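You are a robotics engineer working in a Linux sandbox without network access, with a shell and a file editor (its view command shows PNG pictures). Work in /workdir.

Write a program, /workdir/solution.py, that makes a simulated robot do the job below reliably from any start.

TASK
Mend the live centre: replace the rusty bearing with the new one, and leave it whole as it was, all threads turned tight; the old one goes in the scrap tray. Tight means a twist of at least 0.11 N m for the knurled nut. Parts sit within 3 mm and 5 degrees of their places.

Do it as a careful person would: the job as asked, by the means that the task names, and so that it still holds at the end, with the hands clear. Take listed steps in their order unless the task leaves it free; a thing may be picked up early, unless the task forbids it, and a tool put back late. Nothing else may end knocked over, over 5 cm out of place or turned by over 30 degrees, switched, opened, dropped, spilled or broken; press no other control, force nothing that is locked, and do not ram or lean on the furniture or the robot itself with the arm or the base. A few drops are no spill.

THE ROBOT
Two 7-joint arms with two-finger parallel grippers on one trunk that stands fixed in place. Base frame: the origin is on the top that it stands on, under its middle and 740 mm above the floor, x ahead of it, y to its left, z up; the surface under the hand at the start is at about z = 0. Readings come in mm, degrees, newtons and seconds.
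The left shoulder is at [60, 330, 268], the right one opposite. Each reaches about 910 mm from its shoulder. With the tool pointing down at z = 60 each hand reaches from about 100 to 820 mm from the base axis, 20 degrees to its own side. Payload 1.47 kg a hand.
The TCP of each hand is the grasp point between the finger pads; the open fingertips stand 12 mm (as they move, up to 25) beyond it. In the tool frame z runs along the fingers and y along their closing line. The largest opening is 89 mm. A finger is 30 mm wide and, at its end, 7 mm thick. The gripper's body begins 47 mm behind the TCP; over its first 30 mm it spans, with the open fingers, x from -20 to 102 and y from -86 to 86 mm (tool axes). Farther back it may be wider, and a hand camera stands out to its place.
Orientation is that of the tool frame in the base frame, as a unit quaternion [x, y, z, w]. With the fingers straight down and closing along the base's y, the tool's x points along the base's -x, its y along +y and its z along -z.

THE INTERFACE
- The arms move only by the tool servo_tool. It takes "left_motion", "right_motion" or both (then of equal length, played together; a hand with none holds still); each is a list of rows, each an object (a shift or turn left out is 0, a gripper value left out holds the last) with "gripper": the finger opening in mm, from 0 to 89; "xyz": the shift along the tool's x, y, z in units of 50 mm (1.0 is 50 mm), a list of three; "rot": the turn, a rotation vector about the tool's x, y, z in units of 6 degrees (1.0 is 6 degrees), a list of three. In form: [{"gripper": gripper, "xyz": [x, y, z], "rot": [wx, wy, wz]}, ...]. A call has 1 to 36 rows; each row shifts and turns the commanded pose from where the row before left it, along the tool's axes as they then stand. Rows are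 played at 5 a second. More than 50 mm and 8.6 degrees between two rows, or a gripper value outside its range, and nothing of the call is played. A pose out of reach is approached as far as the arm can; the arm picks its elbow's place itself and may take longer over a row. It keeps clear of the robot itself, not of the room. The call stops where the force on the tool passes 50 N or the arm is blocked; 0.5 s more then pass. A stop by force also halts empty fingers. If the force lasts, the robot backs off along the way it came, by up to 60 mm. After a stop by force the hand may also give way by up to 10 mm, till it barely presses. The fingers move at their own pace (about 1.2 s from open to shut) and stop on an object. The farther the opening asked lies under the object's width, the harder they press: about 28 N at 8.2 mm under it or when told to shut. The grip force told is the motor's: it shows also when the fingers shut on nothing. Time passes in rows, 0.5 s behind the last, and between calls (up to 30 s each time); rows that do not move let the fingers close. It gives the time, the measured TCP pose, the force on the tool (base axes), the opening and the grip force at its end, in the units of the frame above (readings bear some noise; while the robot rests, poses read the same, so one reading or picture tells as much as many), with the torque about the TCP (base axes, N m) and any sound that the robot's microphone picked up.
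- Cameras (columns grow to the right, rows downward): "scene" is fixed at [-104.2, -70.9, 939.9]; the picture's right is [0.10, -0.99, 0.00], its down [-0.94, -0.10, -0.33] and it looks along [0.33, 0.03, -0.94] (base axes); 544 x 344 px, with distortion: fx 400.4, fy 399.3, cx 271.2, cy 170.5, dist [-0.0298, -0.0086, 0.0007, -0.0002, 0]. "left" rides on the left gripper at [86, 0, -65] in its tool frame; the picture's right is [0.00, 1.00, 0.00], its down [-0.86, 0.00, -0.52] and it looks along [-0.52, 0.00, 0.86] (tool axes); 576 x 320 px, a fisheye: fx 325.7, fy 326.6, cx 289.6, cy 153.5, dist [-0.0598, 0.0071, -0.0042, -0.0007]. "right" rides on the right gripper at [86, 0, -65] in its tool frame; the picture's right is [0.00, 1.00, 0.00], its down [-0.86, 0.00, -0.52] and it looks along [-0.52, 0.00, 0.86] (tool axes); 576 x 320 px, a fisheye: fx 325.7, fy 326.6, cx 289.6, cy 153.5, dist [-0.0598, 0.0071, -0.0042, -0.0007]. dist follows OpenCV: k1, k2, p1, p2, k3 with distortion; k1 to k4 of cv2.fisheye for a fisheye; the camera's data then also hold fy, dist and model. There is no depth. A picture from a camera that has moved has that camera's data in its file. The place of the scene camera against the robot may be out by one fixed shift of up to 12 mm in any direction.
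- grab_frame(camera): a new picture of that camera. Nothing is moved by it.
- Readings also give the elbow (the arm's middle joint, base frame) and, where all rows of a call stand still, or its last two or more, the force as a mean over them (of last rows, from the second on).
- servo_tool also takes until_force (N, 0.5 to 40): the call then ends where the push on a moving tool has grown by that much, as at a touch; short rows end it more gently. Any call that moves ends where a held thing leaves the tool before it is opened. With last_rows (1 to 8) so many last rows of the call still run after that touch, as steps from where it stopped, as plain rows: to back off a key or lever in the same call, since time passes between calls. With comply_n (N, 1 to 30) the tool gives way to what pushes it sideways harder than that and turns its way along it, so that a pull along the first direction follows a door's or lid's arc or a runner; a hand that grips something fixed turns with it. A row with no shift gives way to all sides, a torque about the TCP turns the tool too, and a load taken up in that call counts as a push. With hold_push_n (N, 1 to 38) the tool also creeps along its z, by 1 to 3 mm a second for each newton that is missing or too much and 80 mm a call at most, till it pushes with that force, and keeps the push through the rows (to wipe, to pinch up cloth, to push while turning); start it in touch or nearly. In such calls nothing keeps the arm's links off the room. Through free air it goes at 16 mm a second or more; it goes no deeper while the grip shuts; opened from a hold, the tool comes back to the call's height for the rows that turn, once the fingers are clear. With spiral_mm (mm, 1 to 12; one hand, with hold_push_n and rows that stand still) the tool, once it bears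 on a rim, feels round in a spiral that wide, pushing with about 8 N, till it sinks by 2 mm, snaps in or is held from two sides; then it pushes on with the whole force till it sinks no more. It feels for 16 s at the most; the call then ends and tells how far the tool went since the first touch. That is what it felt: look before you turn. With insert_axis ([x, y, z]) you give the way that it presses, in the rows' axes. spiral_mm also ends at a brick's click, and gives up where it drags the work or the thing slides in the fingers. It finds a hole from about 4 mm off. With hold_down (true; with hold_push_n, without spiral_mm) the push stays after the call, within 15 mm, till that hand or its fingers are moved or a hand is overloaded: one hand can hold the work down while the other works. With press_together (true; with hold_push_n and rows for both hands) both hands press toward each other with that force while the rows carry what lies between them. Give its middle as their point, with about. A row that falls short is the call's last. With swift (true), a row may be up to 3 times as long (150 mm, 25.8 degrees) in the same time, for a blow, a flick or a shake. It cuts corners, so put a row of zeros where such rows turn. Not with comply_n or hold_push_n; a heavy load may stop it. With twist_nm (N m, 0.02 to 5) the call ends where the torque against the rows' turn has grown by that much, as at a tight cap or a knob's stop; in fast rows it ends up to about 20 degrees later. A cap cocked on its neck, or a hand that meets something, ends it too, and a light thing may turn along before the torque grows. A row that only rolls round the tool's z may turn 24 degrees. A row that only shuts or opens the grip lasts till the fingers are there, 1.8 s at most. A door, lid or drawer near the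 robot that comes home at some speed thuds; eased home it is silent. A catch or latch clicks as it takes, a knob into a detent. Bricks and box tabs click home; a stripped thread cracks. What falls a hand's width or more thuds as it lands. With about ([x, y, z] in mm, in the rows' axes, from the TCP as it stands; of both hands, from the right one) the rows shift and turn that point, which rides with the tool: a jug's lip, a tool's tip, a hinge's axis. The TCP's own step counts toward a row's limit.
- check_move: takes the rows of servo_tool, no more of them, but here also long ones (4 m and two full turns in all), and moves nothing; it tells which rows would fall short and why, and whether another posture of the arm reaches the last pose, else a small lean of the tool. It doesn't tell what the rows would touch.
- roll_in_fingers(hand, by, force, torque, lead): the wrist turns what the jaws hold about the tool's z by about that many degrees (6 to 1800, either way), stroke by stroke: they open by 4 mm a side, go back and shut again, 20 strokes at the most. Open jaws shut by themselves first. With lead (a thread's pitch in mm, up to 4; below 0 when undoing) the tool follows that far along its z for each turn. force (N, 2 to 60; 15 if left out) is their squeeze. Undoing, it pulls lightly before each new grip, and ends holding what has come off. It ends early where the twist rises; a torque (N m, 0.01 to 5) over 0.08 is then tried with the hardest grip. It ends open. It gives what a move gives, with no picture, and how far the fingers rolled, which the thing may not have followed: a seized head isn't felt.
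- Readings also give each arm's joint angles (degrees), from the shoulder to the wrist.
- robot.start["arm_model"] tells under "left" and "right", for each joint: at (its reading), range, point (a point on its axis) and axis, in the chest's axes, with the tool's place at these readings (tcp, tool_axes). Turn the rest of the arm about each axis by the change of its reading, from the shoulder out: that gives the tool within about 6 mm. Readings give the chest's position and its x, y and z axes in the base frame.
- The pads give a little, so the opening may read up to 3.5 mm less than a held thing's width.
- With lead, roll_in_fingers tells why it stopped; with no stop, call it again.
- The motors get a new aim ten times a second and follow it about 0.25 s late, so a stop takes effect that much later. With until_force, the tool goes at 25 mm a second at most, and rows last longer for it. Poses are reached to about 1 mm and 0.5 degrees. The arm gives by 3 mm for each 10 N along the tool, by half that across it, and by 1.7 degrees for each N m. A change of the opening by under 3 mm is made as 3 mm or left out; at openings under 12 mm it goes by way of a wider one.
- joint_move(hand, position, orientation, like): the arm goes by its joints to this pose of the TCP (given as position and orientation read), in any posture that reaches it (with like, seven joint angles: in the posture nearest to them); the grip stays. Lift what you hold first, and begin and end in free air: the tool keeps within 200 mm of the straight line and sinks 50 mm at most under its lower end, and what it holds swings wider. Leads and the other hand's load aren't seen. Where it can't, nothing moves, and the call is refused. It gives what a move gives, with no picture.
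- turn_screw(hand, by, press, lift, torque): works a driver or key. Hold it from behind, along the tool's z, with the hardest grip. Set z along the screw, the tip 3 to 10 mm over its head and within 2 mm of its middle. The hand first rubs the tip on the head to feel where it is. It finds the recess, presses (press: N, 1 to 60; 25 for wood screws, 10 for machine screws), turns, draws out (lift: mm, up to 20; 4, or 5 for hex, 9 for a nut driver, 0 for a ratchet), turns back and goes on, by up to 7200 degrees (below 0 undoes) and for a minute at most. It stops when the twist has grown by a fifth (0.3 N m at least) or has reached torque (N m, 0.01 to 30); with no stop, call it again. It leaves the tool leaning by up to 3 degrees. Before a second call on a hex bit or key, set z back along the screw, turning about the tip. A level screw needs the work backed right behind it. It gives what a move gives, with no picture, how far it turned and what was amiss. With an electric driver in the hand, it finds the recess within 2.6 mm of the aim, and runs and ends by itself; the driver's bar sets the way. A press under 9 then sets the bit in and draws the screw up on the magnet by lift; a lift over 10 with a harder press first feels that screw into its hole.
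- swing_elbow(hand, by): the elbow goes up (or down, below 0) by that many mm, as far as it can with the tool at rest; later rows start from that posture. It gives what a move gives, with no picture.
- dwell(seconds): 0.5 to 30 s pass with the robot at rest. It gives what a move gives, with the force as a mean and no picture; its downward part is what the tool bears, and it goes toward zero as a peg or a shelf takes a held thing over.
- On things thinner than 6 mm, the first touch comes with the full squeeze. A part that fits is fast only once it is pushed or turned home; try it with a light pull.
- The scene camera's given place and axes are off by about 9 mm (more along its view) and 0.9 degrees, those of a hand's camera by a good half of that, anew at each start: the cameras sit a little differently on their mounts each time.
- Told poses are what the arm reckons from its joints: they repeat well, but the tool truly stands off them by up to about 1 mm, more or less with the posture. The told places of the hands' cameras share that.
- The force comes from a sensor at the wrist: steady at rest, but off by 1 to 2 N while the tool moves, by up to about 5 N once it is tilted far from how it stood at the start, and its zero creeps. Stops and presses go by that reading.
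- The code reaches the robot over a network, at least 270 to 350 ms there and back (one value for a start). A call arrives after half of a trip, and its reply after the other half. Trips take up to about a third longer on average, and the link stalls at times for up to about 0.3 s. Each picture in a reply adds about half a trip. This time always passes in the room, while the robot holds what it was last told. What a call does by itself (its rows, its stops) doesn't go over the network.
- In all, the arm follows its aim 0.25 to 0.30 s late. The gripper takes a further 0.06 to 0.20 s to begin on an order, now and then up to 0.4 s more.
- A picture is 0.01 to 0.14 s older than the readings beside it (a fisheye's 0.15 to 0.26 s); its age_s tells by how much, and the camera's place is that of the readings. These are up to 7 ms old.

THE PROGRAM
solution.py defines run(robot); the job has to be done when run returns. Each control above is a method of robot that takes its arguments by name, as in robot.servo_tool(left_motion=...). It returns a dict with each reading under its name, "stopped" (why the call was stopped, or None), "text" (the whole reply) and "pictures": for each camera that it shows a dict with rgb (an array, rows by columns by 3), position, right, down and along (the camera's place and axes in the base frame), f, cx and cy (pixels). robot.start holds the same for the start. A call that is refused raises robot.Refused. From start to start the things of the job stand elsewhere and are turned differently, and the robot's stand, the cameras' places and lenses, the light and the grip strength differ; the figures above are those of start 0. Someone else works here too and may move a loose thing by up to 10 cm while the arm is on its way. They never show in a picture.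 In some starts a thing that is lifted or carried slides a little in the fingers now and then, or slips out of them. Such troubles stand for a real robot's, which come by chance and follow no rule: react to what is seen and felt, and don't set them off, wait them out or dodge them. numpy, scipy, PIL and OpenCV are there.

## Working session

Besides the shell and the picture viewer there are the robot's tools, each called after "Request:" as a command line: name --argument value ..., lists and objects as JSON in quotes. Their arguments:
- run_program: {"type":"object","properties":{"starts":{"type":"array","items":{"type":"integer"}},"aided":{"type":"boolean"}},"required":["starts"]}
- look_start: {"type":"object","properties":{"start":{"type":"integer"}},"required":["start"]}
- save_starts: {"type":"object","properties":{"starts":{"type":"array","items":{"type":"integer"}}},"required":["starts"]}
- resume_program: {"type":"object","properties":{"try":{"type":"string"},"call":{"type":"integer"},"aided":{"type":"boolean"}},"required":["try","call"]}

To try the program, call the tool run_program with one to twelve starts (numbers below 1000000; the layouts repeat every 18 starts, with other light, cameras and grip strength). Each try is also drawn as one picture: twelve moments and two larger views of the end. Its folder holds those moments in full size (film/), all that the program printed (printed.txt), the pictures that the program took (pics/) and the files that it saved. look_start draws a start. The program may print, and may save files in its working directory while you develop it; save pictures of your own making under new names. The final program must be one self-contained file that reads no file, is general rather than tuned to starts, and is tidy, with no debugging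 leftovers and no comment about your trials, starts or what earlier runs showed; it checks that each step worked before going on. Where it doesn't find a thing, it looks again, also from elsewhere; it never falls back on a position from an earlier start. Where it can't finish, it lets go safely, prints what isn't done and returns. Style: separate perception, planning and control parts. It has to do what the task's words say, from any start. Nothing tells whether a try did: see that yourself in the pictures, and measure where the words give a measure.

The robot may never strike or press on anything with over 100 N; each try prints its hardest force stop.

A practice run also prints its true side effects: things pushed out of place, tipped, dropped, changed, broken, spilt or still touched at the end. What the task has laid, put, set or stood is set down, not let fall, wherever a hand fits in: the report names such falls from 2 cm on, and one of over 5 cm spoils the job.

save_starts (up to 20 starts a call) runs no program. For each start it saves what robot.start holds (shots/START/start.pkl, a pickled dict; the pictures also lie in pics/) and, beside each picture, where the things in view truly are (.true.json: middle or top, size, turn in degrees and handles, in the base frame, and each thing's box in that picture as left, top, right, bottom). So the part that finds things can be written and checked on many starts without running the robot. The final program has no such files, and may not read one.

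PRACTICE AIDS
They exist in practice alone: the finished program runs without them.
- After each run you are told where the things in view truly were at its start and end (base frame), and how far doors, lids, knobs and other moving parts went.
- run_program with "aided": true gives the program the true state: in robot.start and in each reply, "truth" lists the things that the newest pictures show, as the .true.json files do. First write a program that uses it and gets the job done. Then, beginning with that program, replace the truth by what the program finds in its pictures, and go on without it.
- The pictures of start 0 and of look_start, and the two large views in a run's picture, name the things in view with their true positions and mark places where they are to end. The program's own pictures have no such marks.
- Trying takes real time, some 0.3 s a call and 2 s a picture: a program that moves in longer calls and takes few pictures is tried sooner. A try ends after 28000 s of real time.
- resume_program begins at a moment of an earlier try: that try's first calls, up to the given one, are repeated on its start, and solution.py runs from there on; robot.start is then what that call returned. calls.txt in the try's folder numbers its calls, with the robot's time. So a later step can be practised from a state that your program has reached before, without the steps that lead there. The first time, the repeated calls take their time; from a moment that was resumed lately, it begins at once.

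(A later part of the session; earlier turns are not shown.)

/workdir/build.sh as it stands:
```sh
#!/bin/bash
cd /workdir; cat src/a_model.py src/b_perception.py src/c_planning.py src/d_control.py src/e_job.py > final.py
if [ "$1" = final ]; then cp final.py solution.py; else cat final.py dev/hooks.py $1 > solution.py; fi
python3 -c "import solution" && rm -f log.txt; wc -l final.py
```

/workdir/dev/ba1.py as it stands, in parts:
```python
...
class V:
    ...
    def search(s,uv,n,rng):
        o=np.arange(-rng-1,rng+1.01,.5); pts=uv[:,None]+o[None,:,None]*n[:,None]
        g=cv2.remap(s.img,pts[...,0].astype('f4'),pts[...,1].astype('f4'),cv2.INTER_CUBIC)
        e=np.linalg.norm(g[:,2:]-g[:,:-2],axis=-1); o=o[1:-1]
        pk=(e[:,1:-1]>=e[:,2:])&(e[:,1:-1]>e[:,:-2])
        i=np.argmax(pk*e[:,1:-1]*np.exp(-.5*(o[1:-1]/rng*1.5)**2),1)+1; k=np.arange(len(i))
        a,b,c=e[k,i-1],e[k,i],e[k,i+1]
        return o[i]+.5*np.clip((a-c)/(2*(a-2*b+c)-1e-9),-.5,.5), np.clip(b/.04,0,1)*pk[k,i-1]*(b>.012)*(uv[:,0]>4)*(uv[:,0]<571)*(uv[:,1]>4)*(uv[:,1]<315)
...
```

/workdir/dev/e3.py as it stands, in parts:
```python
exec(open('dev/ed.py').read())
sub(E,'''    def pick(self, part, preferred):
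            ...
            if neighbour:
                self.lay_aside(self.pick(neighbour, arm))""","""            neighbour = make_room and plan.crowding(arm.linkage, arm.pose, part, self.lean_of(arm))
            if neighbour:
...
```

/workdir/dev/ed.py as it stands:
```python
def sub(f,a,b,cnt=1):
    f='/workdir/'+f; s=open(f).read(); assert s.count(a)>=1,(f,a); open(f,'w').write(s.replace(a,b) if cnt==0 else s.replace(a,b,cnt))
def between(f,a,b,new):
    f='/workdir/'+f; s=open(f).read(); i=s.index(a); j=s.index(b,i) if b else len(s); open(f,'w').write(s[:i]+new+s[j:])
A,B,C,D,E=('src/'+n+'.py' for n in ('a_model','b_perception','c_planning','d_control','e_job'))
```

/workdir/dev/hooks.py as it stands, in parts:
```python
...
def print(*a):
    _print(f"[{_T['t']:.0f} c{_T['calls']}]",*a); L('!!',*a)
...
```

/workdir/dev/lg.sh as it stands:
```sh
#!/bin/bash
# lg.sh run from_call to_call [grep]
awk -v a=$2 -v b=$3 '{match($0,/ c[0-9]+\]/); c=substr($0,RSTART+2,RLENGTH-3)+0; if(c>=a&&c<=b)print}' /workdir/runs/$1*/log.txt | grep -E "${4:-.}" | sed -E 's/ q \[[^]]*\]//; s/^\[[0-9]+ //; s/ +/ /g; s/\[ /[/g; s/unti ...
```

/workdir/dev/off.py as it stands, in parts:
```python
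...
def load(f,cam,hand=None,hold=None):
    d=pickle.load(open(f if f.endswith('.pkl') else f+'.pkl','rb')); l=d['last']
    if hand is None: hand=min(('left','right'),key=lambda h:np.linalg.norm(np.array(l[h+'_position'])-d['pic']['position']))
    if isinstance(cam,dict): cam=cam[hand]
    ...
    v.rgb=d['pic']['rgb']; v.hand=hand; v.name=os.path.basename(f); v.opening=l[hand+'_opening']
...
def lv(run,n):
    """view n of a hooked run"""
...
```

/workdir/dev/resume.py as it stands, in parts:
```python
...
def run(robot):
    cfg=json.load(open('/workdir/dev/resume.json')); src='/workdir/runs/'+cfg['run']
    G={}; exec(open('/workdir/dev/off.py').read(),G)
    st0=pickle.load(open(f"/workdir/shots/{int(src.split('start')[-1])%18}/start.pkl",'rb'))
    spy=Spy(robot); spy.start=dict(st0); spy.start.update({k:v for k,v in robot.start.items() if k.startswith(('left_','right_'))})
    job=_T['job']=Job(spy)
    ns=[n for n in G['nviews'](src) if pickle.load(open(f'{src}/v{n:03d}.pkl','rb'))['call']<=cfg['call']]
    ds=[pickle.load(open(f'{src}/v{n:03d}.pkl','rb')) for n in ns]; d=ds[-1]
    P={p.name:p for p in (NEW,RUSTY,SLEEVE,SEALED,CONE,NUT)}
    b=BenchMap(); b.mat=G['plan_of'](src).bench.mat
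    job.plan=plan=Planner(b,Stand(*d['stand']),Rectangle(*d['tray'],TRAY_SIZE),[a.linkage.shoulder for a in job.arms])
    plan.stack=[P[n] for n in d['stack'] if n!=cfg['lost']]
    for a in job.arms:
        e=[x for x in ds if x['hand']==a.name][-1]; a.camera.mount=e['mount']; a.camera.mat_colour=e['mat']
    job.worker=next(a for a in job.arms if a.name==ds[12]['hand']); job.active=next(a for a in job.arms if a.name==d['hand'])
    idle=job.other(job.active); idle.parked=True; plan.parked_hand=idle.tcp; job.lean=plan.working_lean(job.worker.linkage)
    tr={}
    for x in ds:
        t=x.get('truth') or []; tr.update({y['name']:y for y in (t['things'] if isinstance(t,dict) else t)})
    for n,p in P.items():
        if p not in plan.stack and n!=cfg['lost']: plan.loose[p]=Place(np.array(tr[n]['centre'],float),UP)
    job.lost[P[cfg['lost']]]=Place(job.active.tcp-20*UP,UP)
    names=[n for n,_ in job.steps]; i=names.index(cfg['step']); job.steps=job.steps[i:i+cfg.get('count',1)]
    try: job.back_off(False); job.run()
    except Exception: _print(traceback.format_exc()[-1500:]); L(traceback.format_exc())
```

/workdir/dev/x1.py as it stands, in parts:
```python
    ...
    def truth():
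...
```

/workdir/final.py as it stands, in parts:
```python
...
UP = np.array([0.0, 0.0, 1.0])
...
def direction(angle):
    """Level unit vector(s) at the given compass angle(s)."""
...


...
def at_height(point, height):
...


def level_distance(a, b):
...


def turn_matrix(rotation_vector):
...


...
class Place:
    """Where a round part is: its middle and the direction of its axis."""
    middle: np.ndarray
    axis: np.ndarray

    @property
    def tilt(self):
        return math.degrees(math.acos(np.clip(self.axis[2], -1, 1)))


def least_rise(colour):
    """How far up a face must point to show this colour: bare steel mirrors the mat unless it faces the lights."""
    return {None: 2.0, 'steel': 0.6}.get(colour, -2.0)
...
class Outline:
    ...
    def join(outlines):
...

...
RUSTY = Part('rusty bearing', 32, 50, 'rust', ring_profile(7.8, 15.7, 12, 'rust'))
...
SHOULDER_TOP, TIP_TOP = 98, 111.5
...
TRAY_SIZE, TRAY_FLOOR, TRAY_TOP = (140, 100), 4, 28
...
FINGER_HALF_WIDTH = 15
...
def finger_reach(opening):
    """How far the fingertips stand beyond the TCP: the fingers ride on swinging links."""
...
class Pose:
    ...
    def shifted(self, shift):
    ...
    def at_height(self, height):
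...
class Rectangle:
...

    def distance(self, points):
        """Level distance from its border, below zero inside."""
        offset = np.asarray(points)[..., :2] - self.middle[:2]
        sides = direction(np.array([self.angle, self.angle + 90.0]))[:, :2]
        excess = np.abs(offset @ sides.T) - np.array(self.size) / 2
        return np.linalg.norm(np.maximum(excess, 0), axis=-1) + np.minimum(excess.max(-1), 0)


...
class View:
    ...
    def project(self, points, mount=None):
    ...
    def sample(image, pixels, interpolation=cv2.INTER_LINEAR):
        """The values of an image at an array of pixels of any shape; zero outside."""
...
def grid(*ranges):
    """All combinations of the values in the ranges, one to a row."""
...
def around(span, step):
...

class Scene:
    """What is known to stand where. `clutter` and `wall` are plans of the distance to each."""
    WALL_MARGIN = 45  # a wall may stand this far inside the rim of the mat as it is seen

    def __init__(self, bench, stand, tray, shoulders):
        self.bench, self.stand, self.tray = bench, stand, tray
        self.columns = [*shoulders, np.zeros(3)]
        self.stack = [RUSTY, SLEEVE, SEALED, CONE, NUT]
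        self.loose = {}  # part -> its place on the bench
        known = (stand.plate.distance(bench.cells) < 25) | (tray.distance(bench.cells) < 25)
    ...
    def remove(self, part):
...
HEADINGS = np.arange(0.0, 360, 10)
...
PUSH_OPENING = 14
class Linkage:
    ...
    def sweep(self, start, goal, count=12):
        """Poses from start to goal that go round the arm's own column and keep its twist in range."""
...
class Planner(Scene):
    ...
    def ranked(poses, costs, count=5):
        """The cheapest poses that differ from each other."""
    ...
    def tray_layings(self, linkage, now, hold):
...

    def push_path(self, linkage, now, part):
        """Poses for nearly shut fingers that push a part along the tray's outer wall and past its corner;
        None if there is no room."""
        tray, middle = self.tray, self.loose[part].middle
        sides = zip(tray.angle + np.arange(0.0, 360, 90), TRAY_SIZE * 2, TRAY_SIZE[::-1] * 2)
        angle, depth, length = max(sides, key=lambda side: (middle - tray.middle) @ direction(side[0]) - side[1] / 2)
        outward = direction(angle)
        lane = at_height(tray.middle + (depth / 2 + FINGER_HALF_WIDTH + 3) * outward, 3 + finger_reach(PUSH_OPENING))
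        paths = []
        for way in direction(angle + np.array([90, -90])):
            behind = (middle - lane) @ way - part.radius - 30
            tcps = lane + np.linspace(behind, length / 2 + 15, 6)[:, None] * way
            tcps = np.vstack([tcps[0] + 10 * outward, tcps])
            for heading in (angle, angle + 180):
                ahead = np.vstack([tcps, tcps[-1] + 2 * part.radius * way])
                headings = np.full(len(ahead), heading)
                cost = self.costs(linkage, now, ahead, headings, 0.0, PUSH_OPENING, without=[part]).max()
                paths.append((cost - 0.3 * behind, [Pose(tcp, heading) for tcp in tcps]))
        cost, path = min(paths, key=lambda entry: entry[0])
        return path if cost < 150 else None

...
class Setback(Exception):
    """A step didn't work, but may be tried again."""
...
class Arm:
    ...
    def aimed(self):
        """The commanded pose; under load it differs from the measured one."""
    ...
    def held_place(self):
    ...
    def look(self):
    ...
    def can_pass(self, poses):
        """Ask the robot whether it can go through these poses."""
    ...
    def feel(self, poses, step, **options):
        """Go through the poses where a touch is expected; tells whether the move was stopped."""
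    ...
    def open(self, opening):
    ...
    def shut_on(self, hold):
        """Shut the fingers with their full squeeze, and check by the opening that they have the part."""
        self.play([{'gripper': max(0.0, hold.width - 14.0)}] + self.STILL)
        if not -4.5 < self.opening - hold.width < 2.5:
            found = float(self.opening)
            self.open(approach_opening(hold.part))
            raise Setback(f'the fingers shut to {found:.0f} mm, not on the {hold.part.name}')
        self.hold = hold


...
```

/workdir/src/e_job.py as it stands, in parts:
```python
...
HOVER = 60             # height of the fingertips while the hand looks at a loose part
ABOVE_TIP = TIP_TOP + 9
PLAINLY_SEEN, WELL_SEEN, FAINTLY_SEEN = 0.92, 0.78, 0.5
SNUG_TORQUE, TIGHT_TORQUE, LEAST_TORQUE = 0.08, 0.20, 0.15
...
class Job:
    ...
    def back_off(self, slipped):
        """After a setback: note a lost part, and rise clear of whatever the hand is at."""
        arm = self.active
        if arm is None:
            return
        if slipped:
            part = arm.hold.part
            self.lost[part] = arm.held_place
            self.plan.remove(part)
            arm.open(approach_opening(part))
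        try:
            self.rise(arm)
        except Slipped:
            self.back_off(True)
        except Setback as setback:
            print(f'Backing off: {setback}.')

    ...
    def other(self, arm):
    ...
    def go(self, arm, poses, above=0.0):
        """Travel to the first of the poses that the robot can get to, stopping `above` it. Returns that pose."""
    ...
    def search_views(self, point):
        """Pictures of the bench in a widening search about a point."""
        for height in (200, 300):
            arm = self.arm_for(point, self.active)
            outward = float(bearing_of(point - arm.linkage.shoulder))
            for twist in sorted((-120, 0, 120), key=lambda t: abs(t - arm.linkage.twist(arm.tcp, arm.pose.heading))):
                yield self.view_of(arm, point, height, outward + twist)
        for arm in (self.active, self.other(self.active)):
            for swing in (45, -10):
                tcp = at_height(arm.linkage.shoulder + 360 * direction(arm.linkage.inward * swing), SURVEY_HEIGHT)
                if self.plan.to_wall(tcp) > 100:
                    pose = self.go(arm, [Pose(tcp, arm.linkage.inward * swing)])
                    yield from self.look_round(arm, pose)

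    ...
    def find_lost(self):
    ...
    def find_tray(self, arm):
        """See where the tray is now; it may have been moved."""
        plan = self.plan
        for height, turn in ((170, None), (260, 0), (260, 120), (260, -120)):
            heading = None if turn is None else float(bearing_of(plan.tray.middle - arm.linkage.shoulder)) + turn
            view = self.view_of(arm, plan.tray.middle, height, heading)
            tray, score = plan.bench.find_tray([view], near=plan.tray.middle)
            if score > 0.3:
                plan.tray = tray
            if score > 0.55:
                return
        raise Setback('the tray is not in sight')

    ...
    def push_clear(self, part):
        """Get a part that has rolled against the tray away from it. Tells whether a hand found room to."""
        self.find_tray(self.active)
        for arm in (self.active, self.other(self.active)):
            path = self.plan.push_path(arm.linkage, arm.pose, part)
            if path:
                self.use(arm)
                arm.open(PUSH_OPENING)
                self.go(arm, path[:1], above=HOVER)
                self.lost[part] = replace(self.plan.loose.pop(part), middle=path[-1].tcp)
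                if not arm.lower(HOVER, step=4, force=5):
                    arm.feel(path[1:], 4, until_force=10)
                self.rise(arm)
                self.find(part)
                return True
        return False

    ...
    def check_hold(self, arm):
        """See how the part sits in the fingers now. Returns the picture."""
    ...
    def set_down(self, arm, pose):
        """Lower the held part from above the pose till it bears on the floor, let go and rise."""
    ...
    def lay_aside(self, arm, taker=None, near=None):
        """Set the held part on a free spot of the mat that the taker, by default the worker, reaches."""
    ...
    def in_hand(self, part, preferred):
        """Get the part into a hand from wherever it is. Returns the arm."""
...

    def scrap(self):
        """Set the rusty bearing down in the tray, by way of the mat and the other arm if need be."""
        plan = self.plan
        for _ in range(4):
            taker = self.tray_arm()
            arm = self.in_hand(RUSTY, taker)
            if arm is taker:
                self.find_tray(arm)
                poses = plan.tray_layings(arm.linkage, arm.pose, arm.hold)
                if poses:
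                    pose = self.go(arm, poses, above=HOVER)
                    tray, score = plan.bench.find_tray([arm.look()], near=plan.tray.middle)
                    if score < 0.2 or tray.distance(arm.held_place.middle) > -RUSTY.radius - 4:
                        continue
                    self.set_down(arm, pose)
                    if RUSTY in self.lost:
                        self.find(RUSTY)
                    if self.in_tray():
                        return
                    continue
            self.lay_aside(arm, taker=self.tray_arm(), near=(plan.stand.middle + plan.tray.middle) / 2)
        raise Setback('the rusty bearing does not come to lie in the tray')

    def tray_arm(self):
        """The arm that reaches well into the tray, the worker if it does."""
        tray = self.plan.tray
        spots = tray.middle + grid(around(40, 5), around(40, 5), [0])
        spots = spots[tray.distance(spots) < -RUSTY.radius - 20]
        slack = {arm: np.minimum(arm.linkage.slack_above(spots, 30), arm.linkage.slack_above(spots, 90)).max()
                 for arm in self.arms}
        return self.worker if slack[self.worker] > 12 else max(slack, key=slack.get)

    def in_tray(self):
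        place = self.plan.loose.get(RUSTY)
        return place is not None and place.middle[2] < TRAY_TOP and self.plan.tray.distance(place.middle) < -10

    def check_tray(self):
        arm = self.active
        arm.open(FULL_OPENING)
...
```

View /workdir/pics/m.png

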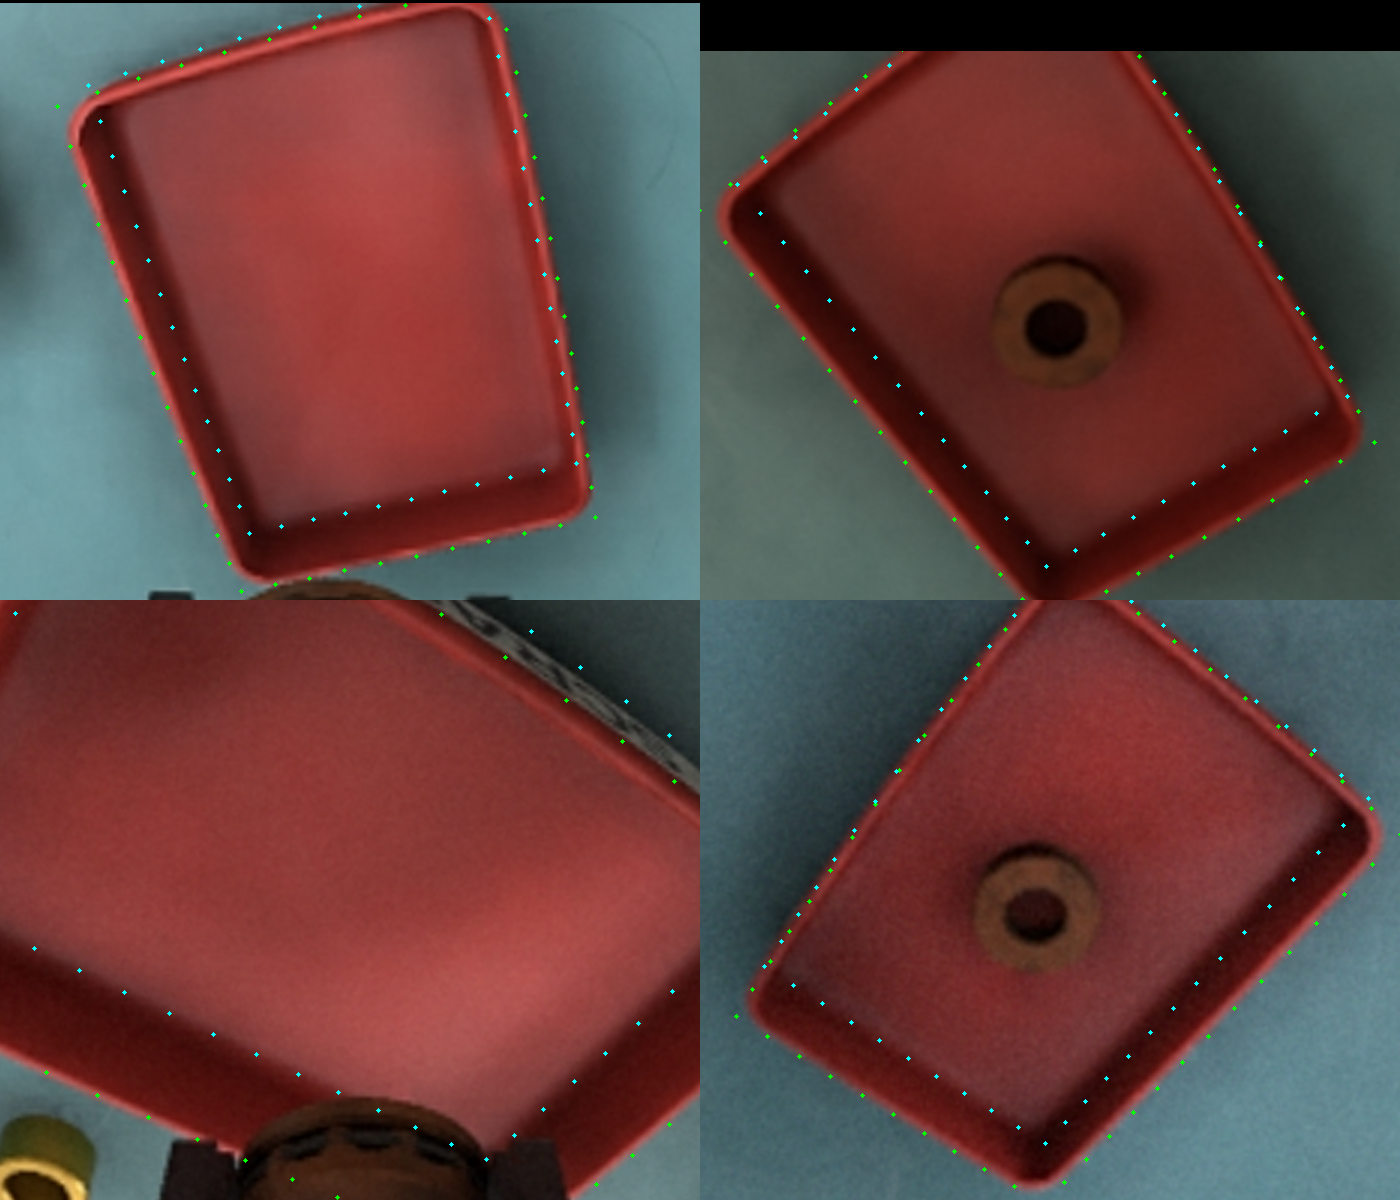

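```bash
cd /workdir && cat > dev/e4.py <<'EOF'
exec(open('dev/ed.py').read())
sub(A,"""    def distance(self, points):
        \"\"\"Level distance from its border""","""    @property
    def sides(self):
        \"\"\"For each side the compass angle that it faces, its distance from the middle and its length.\"\"\"
        return [(self.angle + 90.0 * k, self.size[k % 2] / 2, self.size[1 - k % 2]) for k in range(4)]

    def distance(self, points):
        \"\"\"Level distance from its border""")
sub(C,"""        sides = zip(tray.angle + np.arange(0.0, 360, 90), TRAY_SIZE * 2, TRAY_SIZE[::-1] * 2)
        angle, depth, length = max(sides, key=lambda side: (middle - tray.middle) @ direction(side[0]) - side[1] / 2)
        outward = direction(angle)
        lane = at_height(tray.middle + (depth / 2 + FINGER_HALF_WIDTH + 3) * outward, 3 + finger_reach(PUSH_OPENING))
""","""        angle, depth, length = max(tray.sides, key=lambda side: (middle - tray.middle) @ direction(side[0]) - side[1])
        outward = direction(angle)
        lane = at_height(tray.middle + (depth + FINGER_HALF_WIDTH + 3) * outward, 3 + finger_reach(PUSH_OPENING))
""")
sub(B,'''class Scene:
''','''def align_tray(view, tray):
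    """Shift and turn the tray till its rim follows the border of the red, on the sides whose outer wall is hidden."""
    steps = np.array([-4, -2, -0.7, 0.7, 2, 4])
    probes = np.concatenate([(depth + steps[:, None]) * direction(angle) + along * length * direction(angle + 90)
                             for angle, depth, length in tray.sides for along in np.linspace(-0.38, 0.38, 7)
                             if (view.eye - tray.middle) @ direction(angle) < depth + 15])
    evidence = view.beyond_hand * (2 * view.colours['red'] - 1)
    trials = grid(around(15, 1), around(15, 1), around(6, 1))
    turned = np.array([probes @ turn_matrix(UP * turn).T for turn in around(6, 1)])
    points = at_height(tray.middle, TRAY_TOP) + trials[:, None] * (1, 1, 0) + turned[trials[:, 2].astype(int) + 6]
    scores = view.sample(evidence, view.project(points)) @ np.resize(-np.sign(steps), len(probes))
    x, y, turn = trials[np.argmax(scores - 0.1 * np.linalg.norm(trials, axis=1))]
    return Rectangle(tray.middle + (x, y, 0), tray.angle + turn, tray.size)


class Scene:
''')
sub(E,"""            if score > 0.3:
                plan.tray = tray
""","""            if score > 0.3:
                plan.tray = align_tray(view, tray)
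""")
sub(E,"""        plan.remove(part)
        by_spindle = level""","""        plan.remove(part)
        if plan.tray.distance(last.middle) < 150 and last.middle[2] > TRAY_TOP:  # its fall may have moved the tray
            with suppress(Setback):
                self.find_tray(self.active)
        by_spindle = level""")
sub(E,"""            neighbour = make_room and""","""            if abs(plan.tray.distance(place.middle)) < part.radius + 25:
                self.find_tray(arm)
            neighbour = make_room and""")
sub(E,"""        self.find_tray(self.active)
        for arm in (self.active, self.other(self.active)):
            path =""","""        for arm in (self.active, self.other(self.active)):
            path =""")
EOF
python3 dev/e4.py; cat > dev/t6.py <<'EOF'
exec(open('/workdir/dev/off.py').read())
import re
for run in sorted(glob.glob('/workdir/runs/032_start*')):
    out=[]
    for l in open(run+'/log.txt'):
        m=re.search(r'find_rectangle v(\d+) red -> \(\[(.*?)\]a(\S+) (\S+)\)',l)
        if m:
            v=lv(run,int(m[1])); t=v.truth.get('scrap tray')
            if t and v.tcp[2]>120:
                t0=time.time(); r=align_tray(v,Rectangle(np.array(m[2].split(),float),float(m[3]),TRAY_SIZE))
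                out.append(f"v{m[1]} e{np.round(r.middle[:2]-t['centre'][:2])} a{(r.angle-t['yaw']+90)%180-90:.0f} {time.time()-t0:.1f}s")
    print(os.path.basename(run),' | '.join(out))
EOF
python3 dev/t6.py
python3 - <<'EOF'
import re,glob,collections
W={'new bearing':32,'rusty bearing':32,'brass sleeve':24,'sealed bearing':35,'steel cone':57,'knurled nut':27}
d=collections.defaultdict(list)
for f in glob.glob('/workdir/runs/0[23]*/log.txt'):
    L=open(f).read().split('\n'); part=None
    for i,l in enumerate(L):
        m=re.search(r'> (take|lift_off) (?:left |right )?(\w+ \w+)',l)
        if m: part=m[2]
        if 'learn_hold' in l and part:
            o=re.search(r' op ([\d.]+)',L[i-1])
            if o: d[part].append(round(float(o[1])-W[part],1))
for k,v in d.items(): v.sort(); print(k,len(v),v[:4],v[len(v)//2],v[-5:])
EOF
```

```text
032_start49 v36 e[1. 0.] a2 0.2s | v72 e[1. 2.] a0 0.1s
032_start56 v36 e[ 2. -6.] a0 0.1s | v83 e[1. 2.] a0 0.1s
032_start58 v36 e[0. 2.] a0 0.1s | v70 e[0. 0.] a0 0.2s
032_start59 v36 e[ 2. -1.] a0 0.1s | v68 e[ 2. -1.] a-1 0.1s
032_start61 v36 e[2. 0.] a0 0.1s | v76 e[2. 0.] a0 0.1s
032_start63 v36 e[ 3. -2.] a0 0.1s | v75 e[ 1. -1.] a-1 0.1s
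032_start64 v57 e[ 0. -1.] a0 0.1s | v89 e[ 0. -2.] a0 0.1s
032_start65 v36 e[ 1. -1.] a0 0.2s | v80 e[1. 0.] a0 0.1s
032_start66 v36 e[1. 0.] a0 0.2s | v74 e[1. 0.] a0 0.1s
032_start68 v36 e[0. 0.] a-1 0.1s | v74 e[1. 1.] a-1 0.1s
new bearing 118 [-1.3, -1.3, -1.2, -1.2] -1.1 [-0.1, -0.1, 0.0, 0.0, 0.0]
steel cone 70 [-1.1, -1.1, -1.1, -1.1] -0.3 [-0.1, -0.1, -0.1, 0.0, 0.0]
sealed bearing 70 [-1.4, -1.4, -1.3, -1.3] -0.4 [-0.1, -0.1, 0.0, 0.0, 0.0]
brass sleeve 73 [-1.0, -0.9, -0.9, -0.9] -0.3 [0.0, 0.1, 0.1, 0.1, 0.1]
rusty bearing 142 [-9.0, -8.8, -8.8, -8.8] -0.5 [24.8, 24.8, 24.8, 24.8, 24.8]
knurled nut 38 [-11.0, -11.0, -11.0, -11.0] -0.2 [0.2, 0.3, 0.3, 0.4, 0.4]
```

```bash
cd /workdir && python3 - <<'EOF'
exec(open('dev/ed.py').read())
sub(D,"if not -4.5 < self.opening - hold.width < 2.5:","if not -4.5 < self.opening - hold.width < 1.5:")
sub('dev/resume.py',"b.mat=G['plan_of'](src).bench.mat","base='/workdir/runs/'+cfg.get('base',cfg['run']); b.mat=G['plan_of'](base).bench.mat; d0=[pickle.load(open(f'{base}/v{n:03d}.pkl','rb')) for n in range(1,18)]")
sub('dev/resume.py',"e=[x for x in ds if x['hand']==a.name][-1]","e=[x for x in d0+ds if x['hand']==a.name][-1]")
sub('dev/resume.py',"a.name==ds[12]['hand']","a.name==d0[12]['hand']")
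sub('dev/resume.py',"    for x in ds:\n        t=x.get","    for x in d0+ds:\n        t=x.get")
EOF
head -3 runs/037_start103/calls.txt; wc -l runs/037_start103/calls.txt; grep -n " 85[0-9]\.[0-9] s" runs/037_start103/calls.txt
echo '{"run":"037_start103","base":"034_start103","call":150,"lost":"rusty bearing","step":"lay the rusty bearing in the scrap tray","count":20}' > dev/resume.json; ./build.sh dev/resume.py
```

```text
1 1.6 s servo_tool
2 3.2 s servo_tool
3 3.6 s grab_frame
569 runs/037_start103/calls.txt
372:372 852.0 s servo_tool
373:373 854.0 s servo_tool
374:374 856.1 s servo_tool
375:375 856.6 s check_move
2176 final.py
```

Request:
resume_program --try "037_start103" --call 373 --aided true

```text
start 103: the program ran to its end; ended at 1954 s after 508 calls; force stops 0; side effects: thrust worn was dropped, not set down; picture: runs/038_start103/film.png
truly, at the start (base frame, mm): new bearing middle [247.0, 212.0, 6.0], turned 8.0 degrees; steel cone middle [175.0, 290.0, 74.0], turned -90.0 degrees; knurled nut middle [175.0, 290.0, 107.0], turned -90.0 degrees; centre scrap top [195.0, 71.0, 4.0], turned 26.0 degrees; bearing box middle [530.0, -40.0, 11.0], turned -104.0 degrees; leaflet middle [480.0, 233.0, 133.0], turned -93.0 degrees; tool box lid middle [569.0, 760.0, 167.0], turned to -0.0 degrees (shut 0.0, open 105.0); scrap tray middle [195.0, 71.0, 14.0], turned 26.0 degrees
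truly, at the end (base frame, mm): new bearing middle [175.0, 290.0, 56.0], turned -111.0 degrees; steel cone middle [174.0, 290.0, 74.0], turned -90.0 degrees; knurled nut middle [175.0, 290.0, 107.0], turned 72.0 degrees; rusty bearing middle [194.0, 73.0, 10.0], turned -99.0 degrees; centre scrap top [195.0, 71.0, 4.0], turned 26.0 degrees; scrap tray middle [195.0, 71.0, 14.0], turned 26.0 degrees
truly, parts that move: tool box lid turns from 0 (shut) to 105 (open) degrees: -0 at the start, -0 to -0 on the way, -0 at the end
[1114 c145] Trying to fit the brass sleeve: the brass sleeve slipped out of the fingers.
[1366 c260] Trying to screw the knurled nut tight: the nut is upside down.
[1938 c501] The nut was turned tight with 0.20 N m.
[1946 c506] The live centre is mended and the rusty bearing lies in the scrap tray.
```

```bash
cd /workdir && W=175 dev/lg.sh 038_start103 0 75 '=|>|!!|STOP|heard' | head -50; python3 - <<'EOF'
import pickle
for run,ns in (('037_start103',(33,35,36,65,70,73,74,77,78,79)),('038_start103',(1,2,3,4,5,6,7,8,9,10))):
    for n in ns:
        d=pickle.load(open(f'/workdir/runs/{run}/v{n:03d}.pkl','rb')); t=d['truth']; t={x['name']:x for x in (t['things'] if isinstance(t,dict) else t)}
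        print(run[:3],n,d['call'],[(k[:5],t[k]['centre'],t[k]['yaw'],t[k]['tilt']) for k in('scrap tray','rusty bearing') if k in t])
EOF
```

```text
c0] > attempt lay the rusty bearing in the scrap tray .
c0] > find rusty bearing
c1] > find_tray right
c4] = find_rectangle v1 red -> ([188. 72. 0.]a25.0 0.72)
c7] = find_lying v2 rusty bearing -> (P[218.66 58.59 9.96]t0@-29 0.99) TRUE[219.0, 59.0, 10.0]t0
c10] = find_lying v3 rusty bearing -> (P[218.55 58.67 9.91]t0@-83 0.99) TRUE[219.0, 59.0, 10.0]t0
c13] = find_lying v3 v4 rusty bearing -> (P[218.53 58.63 9.85]t0@78 0.99) TRUE[219.0, 59.0, 10.0]t0
c13] = inspect rusty bearing -> (P[218.53 58.63 9.85]t0@78 0.99) TRUE[219.0, 59.0, 10.0]t0
c13] > pick rusty bearing right
c13] > find_tray right
c16] = find_rectangle v5 red -> ([192. 64. 0.]a25.0 0.79)
c20] = find_lying v6 rusty bearing -> (P[218.37 58.34 9.83]t0@-166 0.95) TRUE[219.0, 59.0, 10.0]t0
c20] > take right rusty bearing P[218.37 58.34 9.83]t0@-166 [218.82 57.55 32.58]h120l-10
c24] = learn_hold v7 -> H[4.33 0. 21.74]u-10.0s[4.71 -0.59 21.74]u-11.0 TRUE[218.0, 59.0, 10.0]t0inhand[5.13 -0.04 21.64]
c26] > find_tray right
c29] = find_rectangle v8 red -> ([196. 68. 0.]a25.0 0.87)
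c32] = find_rectangle v9 red -> ([196. 72. 0.]a30.0 0.67)
c32] > set_down right [194.25 71.57 32.17]h120l-10
c33] = find_in_hand v10 -> (H[4.33 0. 21.74]u-10.0s[4.71 -0.59 21.74]u-11.0 0.87) TRUE[194.0, 72.0, 70.0]t0inhand[4.72 0.29 21.2 ]
c38] = find_lying v11 rusty bearing -> (P[193.24 72.44 9.74]t0@-61 0.96) TRUE[194.0, 73.0, 10.0]t0
c38] > attempt fit the new bearing .
c38] > line_up new bearing
c38] > pick new bearing right
c41] = find_lying v12 new bearing -> (P[282.36 182.66 6.02]t0@117 0.96) TRUE[283.0, 183.0, 6.0]t0
c41] > take right new bearing P[282.36 182.66 6.02]t0@117 [282.67 181.81 28.77]h110l-10
c45] = learn_hold v13 -> H[4.81 0. 22.48]u-10.1s[4.3 -0.41 22.48]u-10.6 TRUE[282.0, 182.0, 6.0]t0inhand[4.27 -0.64 22.8 ]
c48] = find_in_hand v14 -> (H[4.81 0. 22.48]u-10.1s[4.3 -0.41 22.48]u-10.6 0.83) TRUE[282.0, 182.0, 65.0]t0inhand[4.1 -0.04 22.53]
c51] = find_in_hand v15 -> (H[4.81 0. 27.14]u-10.1s[4.3 0.64 27.14]u-13.3 0.91) TRUE[175.0, 289.0, 123.0]t4inhand[6.06 0.46 25.74]
c51] = align_stand v15 -> ([174.56 289.64 -0.52]a89.9 0.93)
c55] > thread_on right 50
c57] = find_in_hand v16 -> (H[4.81 0. 27.14]u-10.1s[4.3 0.64 27.14]u-13.3 0.92) TRUE[175.0, 290.0, 99.0]t4inhand[5.92 0.04 25.15]
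c61] = find_in_hand v17 -> (H[4.81 0. 27.14]u-10.1s[4.3 0.64 27.14]u-13.3 0.87) TRUE[175.0, 290.0, 93.0]t4inhand[5.88 0.36 26.48]
c64] = find_in_hand v18 -> (H[4.81 0. 27.14]u-10.1s[4.3 0.64 27.14]u-13.3 0.85) TRUE[175.0, 290.0, 93.0]t4inhand[5.88 0.36 26.48]
c68] = find_in_hand v19 -> (H[4.81 0. 27.14]u-10.1s[4.3 0.64 27.14]u-13.3 0.88) TRUE[175.0, 290.0, 93.0]t4inhand[5.83 0.36 26.18]
c72] = find_in_hand v20 -> (H[4.81 0. 27.14]u-10.1s[4.3 0.64 27.14]u-13.3 0.87) TRUE[175.0, 290.0, 93.0]t3inhand[5.73 0.23 26. ]
037 33 143 [('scrap', [195.0, 71.0, 14.0], 26.0, 0), ('rusty', [175.0, 290.0, 56.0], -90.0, 0)]
037 35 155 [('scrap', [206.0, 37.0, 14.0], 14.0, 0), ('rusty', [197.0, 105.0, 6.0], -126.0, 0)]
037 36 158 [('scrap', [206.0, 37.0, 14.0], 14.0, 0), ('rusty', [197.0, 105.0, 6.0], -126.0, 0)]
037 65 259 [('scrap', [206.0, 37.0, 14.0], 14.0, 0), ('rusty', [197.0, 105.0, 6.0], -126.0, 0)]
037 70 280 [('scrap', [206.0, 37.0, 14.0], 14.0, 0), ('rusty', [197.0, 105.0, 6.0], -126.0, 0)]
037 73 295 [('scrap', [206.0, 37.0, 14.0], 14.0, 0), ('rusty', [197.0, 105.0, 6.0], -126.0, 0)]
037 74 304 [('scrap', [209.0, 41.0, 14.0], 20.0, 0), ('rusty', [197.0, 106.0, 6.0], -126.0, 0)]
037 77 318 [('scrap', [209.0, 42.0, 14.0], 20.0, 0), ('rusty', [196.0, 107.0, 6.0], -126.0, 0)]
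037 78 322 [('scrap', [208.0, 43.0, 15.0], 19.0, 1), ('rusty', [196.0, 108.0, 6.0], -124.0, 0)]
037 79 327 [('scrap', [205.0, 13.0, 150.0], 20.0, 10), ('rusty', [196.0, 79.0, 143.0], -118.0, 10)]
038 1 4 [('scrap', [195.0, 71.0, 14.0], 26.0, 0), ('rusty', [219.0, 59.0, 10.0], -99.0, 0)]
038 2 7 [('scrap', [195.0, 71.0, 14.0], 26.0, 0), ('rusty', [219.0, 59.0, 10.0], -99.0, 0)]
038 3 10 [('scrap', [195.0, 71.0, 14.0], 26.0, 0), ('rusty', [219.0, 59.0, 10.0], -99.0, 0)]
038 4 13 [('scrap', [195.0, 71.0, 14.0], 26.0, 0), ('rusty', [219.0, 59.0, 10.0], -99.0, 0)]
038 5 16 [('scrap', [195.0, 71.0, 14.0], 26.0, 0), ('rusty', [219.0, 59.0, 10.0], -99.0, 0)]
038 6 20 [('scrap', [195.0, 71.0, 14.0], 26.0, 0), ('rusty', [219.0, 59.0, 10.0], -99.0, 0)]
038 7 24 [('scrap', [195.0, 71.0, 14.0], 26.0, 0), ('rusty', [218.0, 59.0, 10.0], -99.0, 0)]
038 8 29 [('scrap', [195.0, 71.0, 14.0], 26.0, 0), ('rusty', [191.0, 76.0, 148.0], -100.0, 10)]
038 9 32 [('scrap', [195.0, 71.0, 14.0], 26.0, 0), ('rusty', [194.0, 72.0, 70.0], -99.0, 0)]
038 10 33 [('scrap', [195.0, 71.0, 14.0], 26.0, 0), ('rusty', [194.0, 72.0, 70.0], -99.0, 0)]
```

```bash
cd /workdir && python3 - <<'EOF'
import glob,re
for f in sorted(glob.glob('/workdir/runs/*/log.txt')):
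    L=open(f).read().split('\n')
    for i,l in enumerate(L):
        if 'rusty bearing slipped' in l:
            prev=re.sub(r' q \[.*?\]','',L[i-1])[:120]
            nxt=next((re.search(r'TRUE.*?t\d+',x)[0] for x in L[i:] if 'rusty' in x and 'TRUE' in x and 'find_lying' in x),None)
            tray=[re.search(r'-> \((.*?)\)',x)[1] for x in L if 'find_rectangle' in x and 'red' in x][:1]
            print(f.split('/')[-2],re.sub(' +',' ',prev),nxt,tray)
EOF
W=175 dev/lg.sh 038_start103 24 38
```

```text
021_start8 [469 c185] servo l 20 {'until_force': 14} [174.6 -10.4 106. ] h-66 l-0.0 F [-0.2 -0.4 0.1] Tz 0.01 op 17.7 stopped TRUE[257.0, -260.0, 10.0]t0 ['[ 260. -264.    0.]a20.0 0.77']
032_start64 [602 c247] servo r 36 [366.3 -18.9 311. ] h-11 l-0.3 F [-0.6 -0.2 0.2] Tz -0.01 op 17.6 stopped in row 18 (right  TRUE[364.0, 7.0, 6.0]t0 ['[ 184. -548.    0.]a110.0 0.64']
032_start64 [648 c270] servo r 36 [364.1 5.7 272.5] h110 l-9.7 F [ 0.2 0. -0.2] Tz -0.01 op 18.4 stopped in row 11 (right  TRUE[366.0, 10.0, 6.0]t0 ['[ 184. -548.    0.]a110.0 0.64']
037_start103 [852 c150] servo r 19 [194.1 124.4 169.5] h-16 l-2.2 F [0.8 0.4 0.2] Tz 0.01 op 17.7 stopped in row 13 (right hand TRUE[197.0, 105.0, 6.0]t0 ['[192. -44.   0.]a110.0 0.50']
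c24] = learn_hold v7 -> H[4.33 0. 21.74]u-10.0s[4.71 -0.59 21.74]u-11.0 TRUE[218.0, 59.0, 10.0]t0inhand[5.13 -0.04 21.64]
c25] r 16 {'uf': 20} [219.3 57.7 87.7] h120 l-10.0 F [0.6 0. -0.3] Tz -0.01 op 31.6 
c26] r 3 [219.2 57.6 87.6] h120 l-10.0 F [0.5 0.1 -0.4] Tz 0.0 op 31.6 
c26] > find_tray right
c28] r 22 [193.7 72.2 169.4] h120 l-0.0 F [0.9 0.3 -0.4] Tz 0.0 op 31.6 
c29] = find_rectangle v8 red -> ([196. 68. 0.]a25.0 0.87)
c31] r 19 [194.3 71. 91.7] h120 l-9.9 F [0.6 -0.2 -0.6] Tz 0.0 op 31.6 
c32] = find_rectangle v9 red -> ([196. 72. 0.]a30.0 0.67)
c32] > set_down right [194.25 71.57 32.17]h120l-10
c33] = find_in_hand v10 -> (H[4.33 0. 21.74]u-10.0s[4.71 -0.59 21.74]u-11.0 0.87) TRUE[194.0, 72.0, 70.0]t0inhand[4.72 0.29 21.2 ]
c34] r 12 {'uf': 5} [194.5 71.9 42.2] h120 l-9.9 F [0.6 0.2 -0.4] Tz -0.01 op 31.6 
c35] r 18 {'uf': 3.0} [194. 72.6 32.2] h120 l-9.8 F [0.6 0.1 0.5] Tz -0.01 op 31.6 STOP12 force on the t 
c36] r 2 [194. 72.6 32.1] h120 l-9.8 F [0.3 0. 0.2] Tz 0.0 op 47.6 
c37] r 4 [194.2 72.2 82.7] h120 l-9.8 F [0.5 -0.1 0.4] Tz -0.01 op 47.6 
c38] = find_lying v11 rusty bearing -> (P[193.24 72.44 9.74]t0@-61 0.96) TRUE[194.0, 73.0, 10.0]t0
c38] > attempt fit the new bearing .
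c38] > line_up new bearing
c38] > pick new bearing right
```

```bash
cd /workdir && cat > dev/e5.py <<'EOF'
exec(open('dev/ed.py').read())
sub(C,"""    def push_path(self, linkage, now, part):""",'''    def tray_gates(self, linkage, now, hold, pose):
        """Poses beside the tray from which the held part has a clear, level way to this pose over it, best first."""
        gates, costs = [], []
        for way in direction(HEADINGS):
            tcps = pose.tcp + np.arange(0.0, 240, 10)[:, None] * way
            beside = self.tray.distance(tcps + pose.axes @ hold.place.middle) > hold.part.radius + 25
            tcps = tcps[:np.argmax(beside) + 1]
            headings = np.full(len(tcps), pose.heading)
            gates.append(replace(pose, tcp=tcps[-1]))
            costs.append(self.costs(linkage, now, tcps, headings, pose.lean, hold.width, hold=hold).max()
                         + 0.3 * level_distance(tcps[-1], now.tcp))
        return self.ranked(gates.__getitem__, np.array(costs))

    def push_path(self, linkage, now, part):''')
between(E,"    def scrap(self):","    def tray_arm(self):",'''    def scrap(self):
        """Set the rusty bearing down in the tray, by way of the mat and the other arm if need be."""
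        plan = self.plan
        for _ in range(6):
            if not self.active.hold:
                self.find_lost()
                if self.in_tray():
                    return
                if RUSTY in plan.loose or self.tray_arm() is self.worker:
                    self.find_tray(self.tray_arm())
            arm = self.in_hand(RUSTY, self.tray_arm())
            if arm is not self.tray_arm() or not self.lay_in_tray(arm):
                self.lay_aside(arm, taker=self.tray_arm(), near=(plan.stand.middle + plan.tray.middle) / 2)
        raise Setback('the rusty bearing does not come to lie in the tray')

    def lay_in_tray(self, arm):
        """Come down beside the tray and carry the held part in just above the rim, so that it never has far
        to fall. Tells whether it was set down there."""
        plan = self.plan
        for pose in plan.tray_layings(arm.linkage, arm.pose, arm.hold):
            over = pose.shifted((OVER_RIM - TRAY_FLOOR) * UP)
            gates = plan.tray_gates(arm.linkage, arm.pose, arm.hold, over)
            if gates and arm.can_pass([*arm.linkage.sweep(arm.aimed, over, 6), pose]):
                break
        else:
            return False
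        self.go(arm, gates)
        self.check_hold(arm)
        over = over.at_height(arm.tcp[2] + OVER_RIM - arm.held_bottom)
        if arm.feel([over.at_height(over.tcp[2]).shifted(0 * UP)], 5, until_force=6):
            return False
        tray, score = plan.bench.find_tray([arm.look()], near=plan.tray.middle)
        if score < 0.2 or tray.distance(arm.held_place.middle) > -arm.hold.part.radius - 4:
            return False
        self.set_down(arm, pose)
        return True

''')
sub(E,"""        if arm.feel([over.at_height(over.tcp[2]).shifted(0 * UP)], 5, until_force=6):""","""        if arm.feel([arm.aimed.at_height(over.tcp[2]), over], 5, until_force=6):""")
sub(E,"ABOVE_TIP = TIP_TOP + 9\n","ABOVE_TIP, OVER_RIM = TIP_TOP + 9, TRAY_TOP + 9\n")
EOF
python3 dev/e5.py; ./build.sh; sed -n '/def check_tray/,/def line_up/p' src/e_job.py
```

```text
2203 final.py
    def check_tray(self):
        arm = self.active
        arm.open(FULL_OPENING)
        self.find_tray(self.arm_for(self.plan.tray.middle, arm))
        place, quality = find_lying([self.active.look()], RUSTY, self.plan, near=self.plan.tray.middle, within=90)
        if quality > FAINTLY_SEEN:
            self.plan.loose[RUSTY] = place
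        else:
            self.lost[RUSTY] = Place(self.plan.tray.middle, UP)
            self.find(RUSTY)
        if not self.in_tray():
            self.scrap()

    def line_up(self, part):
```

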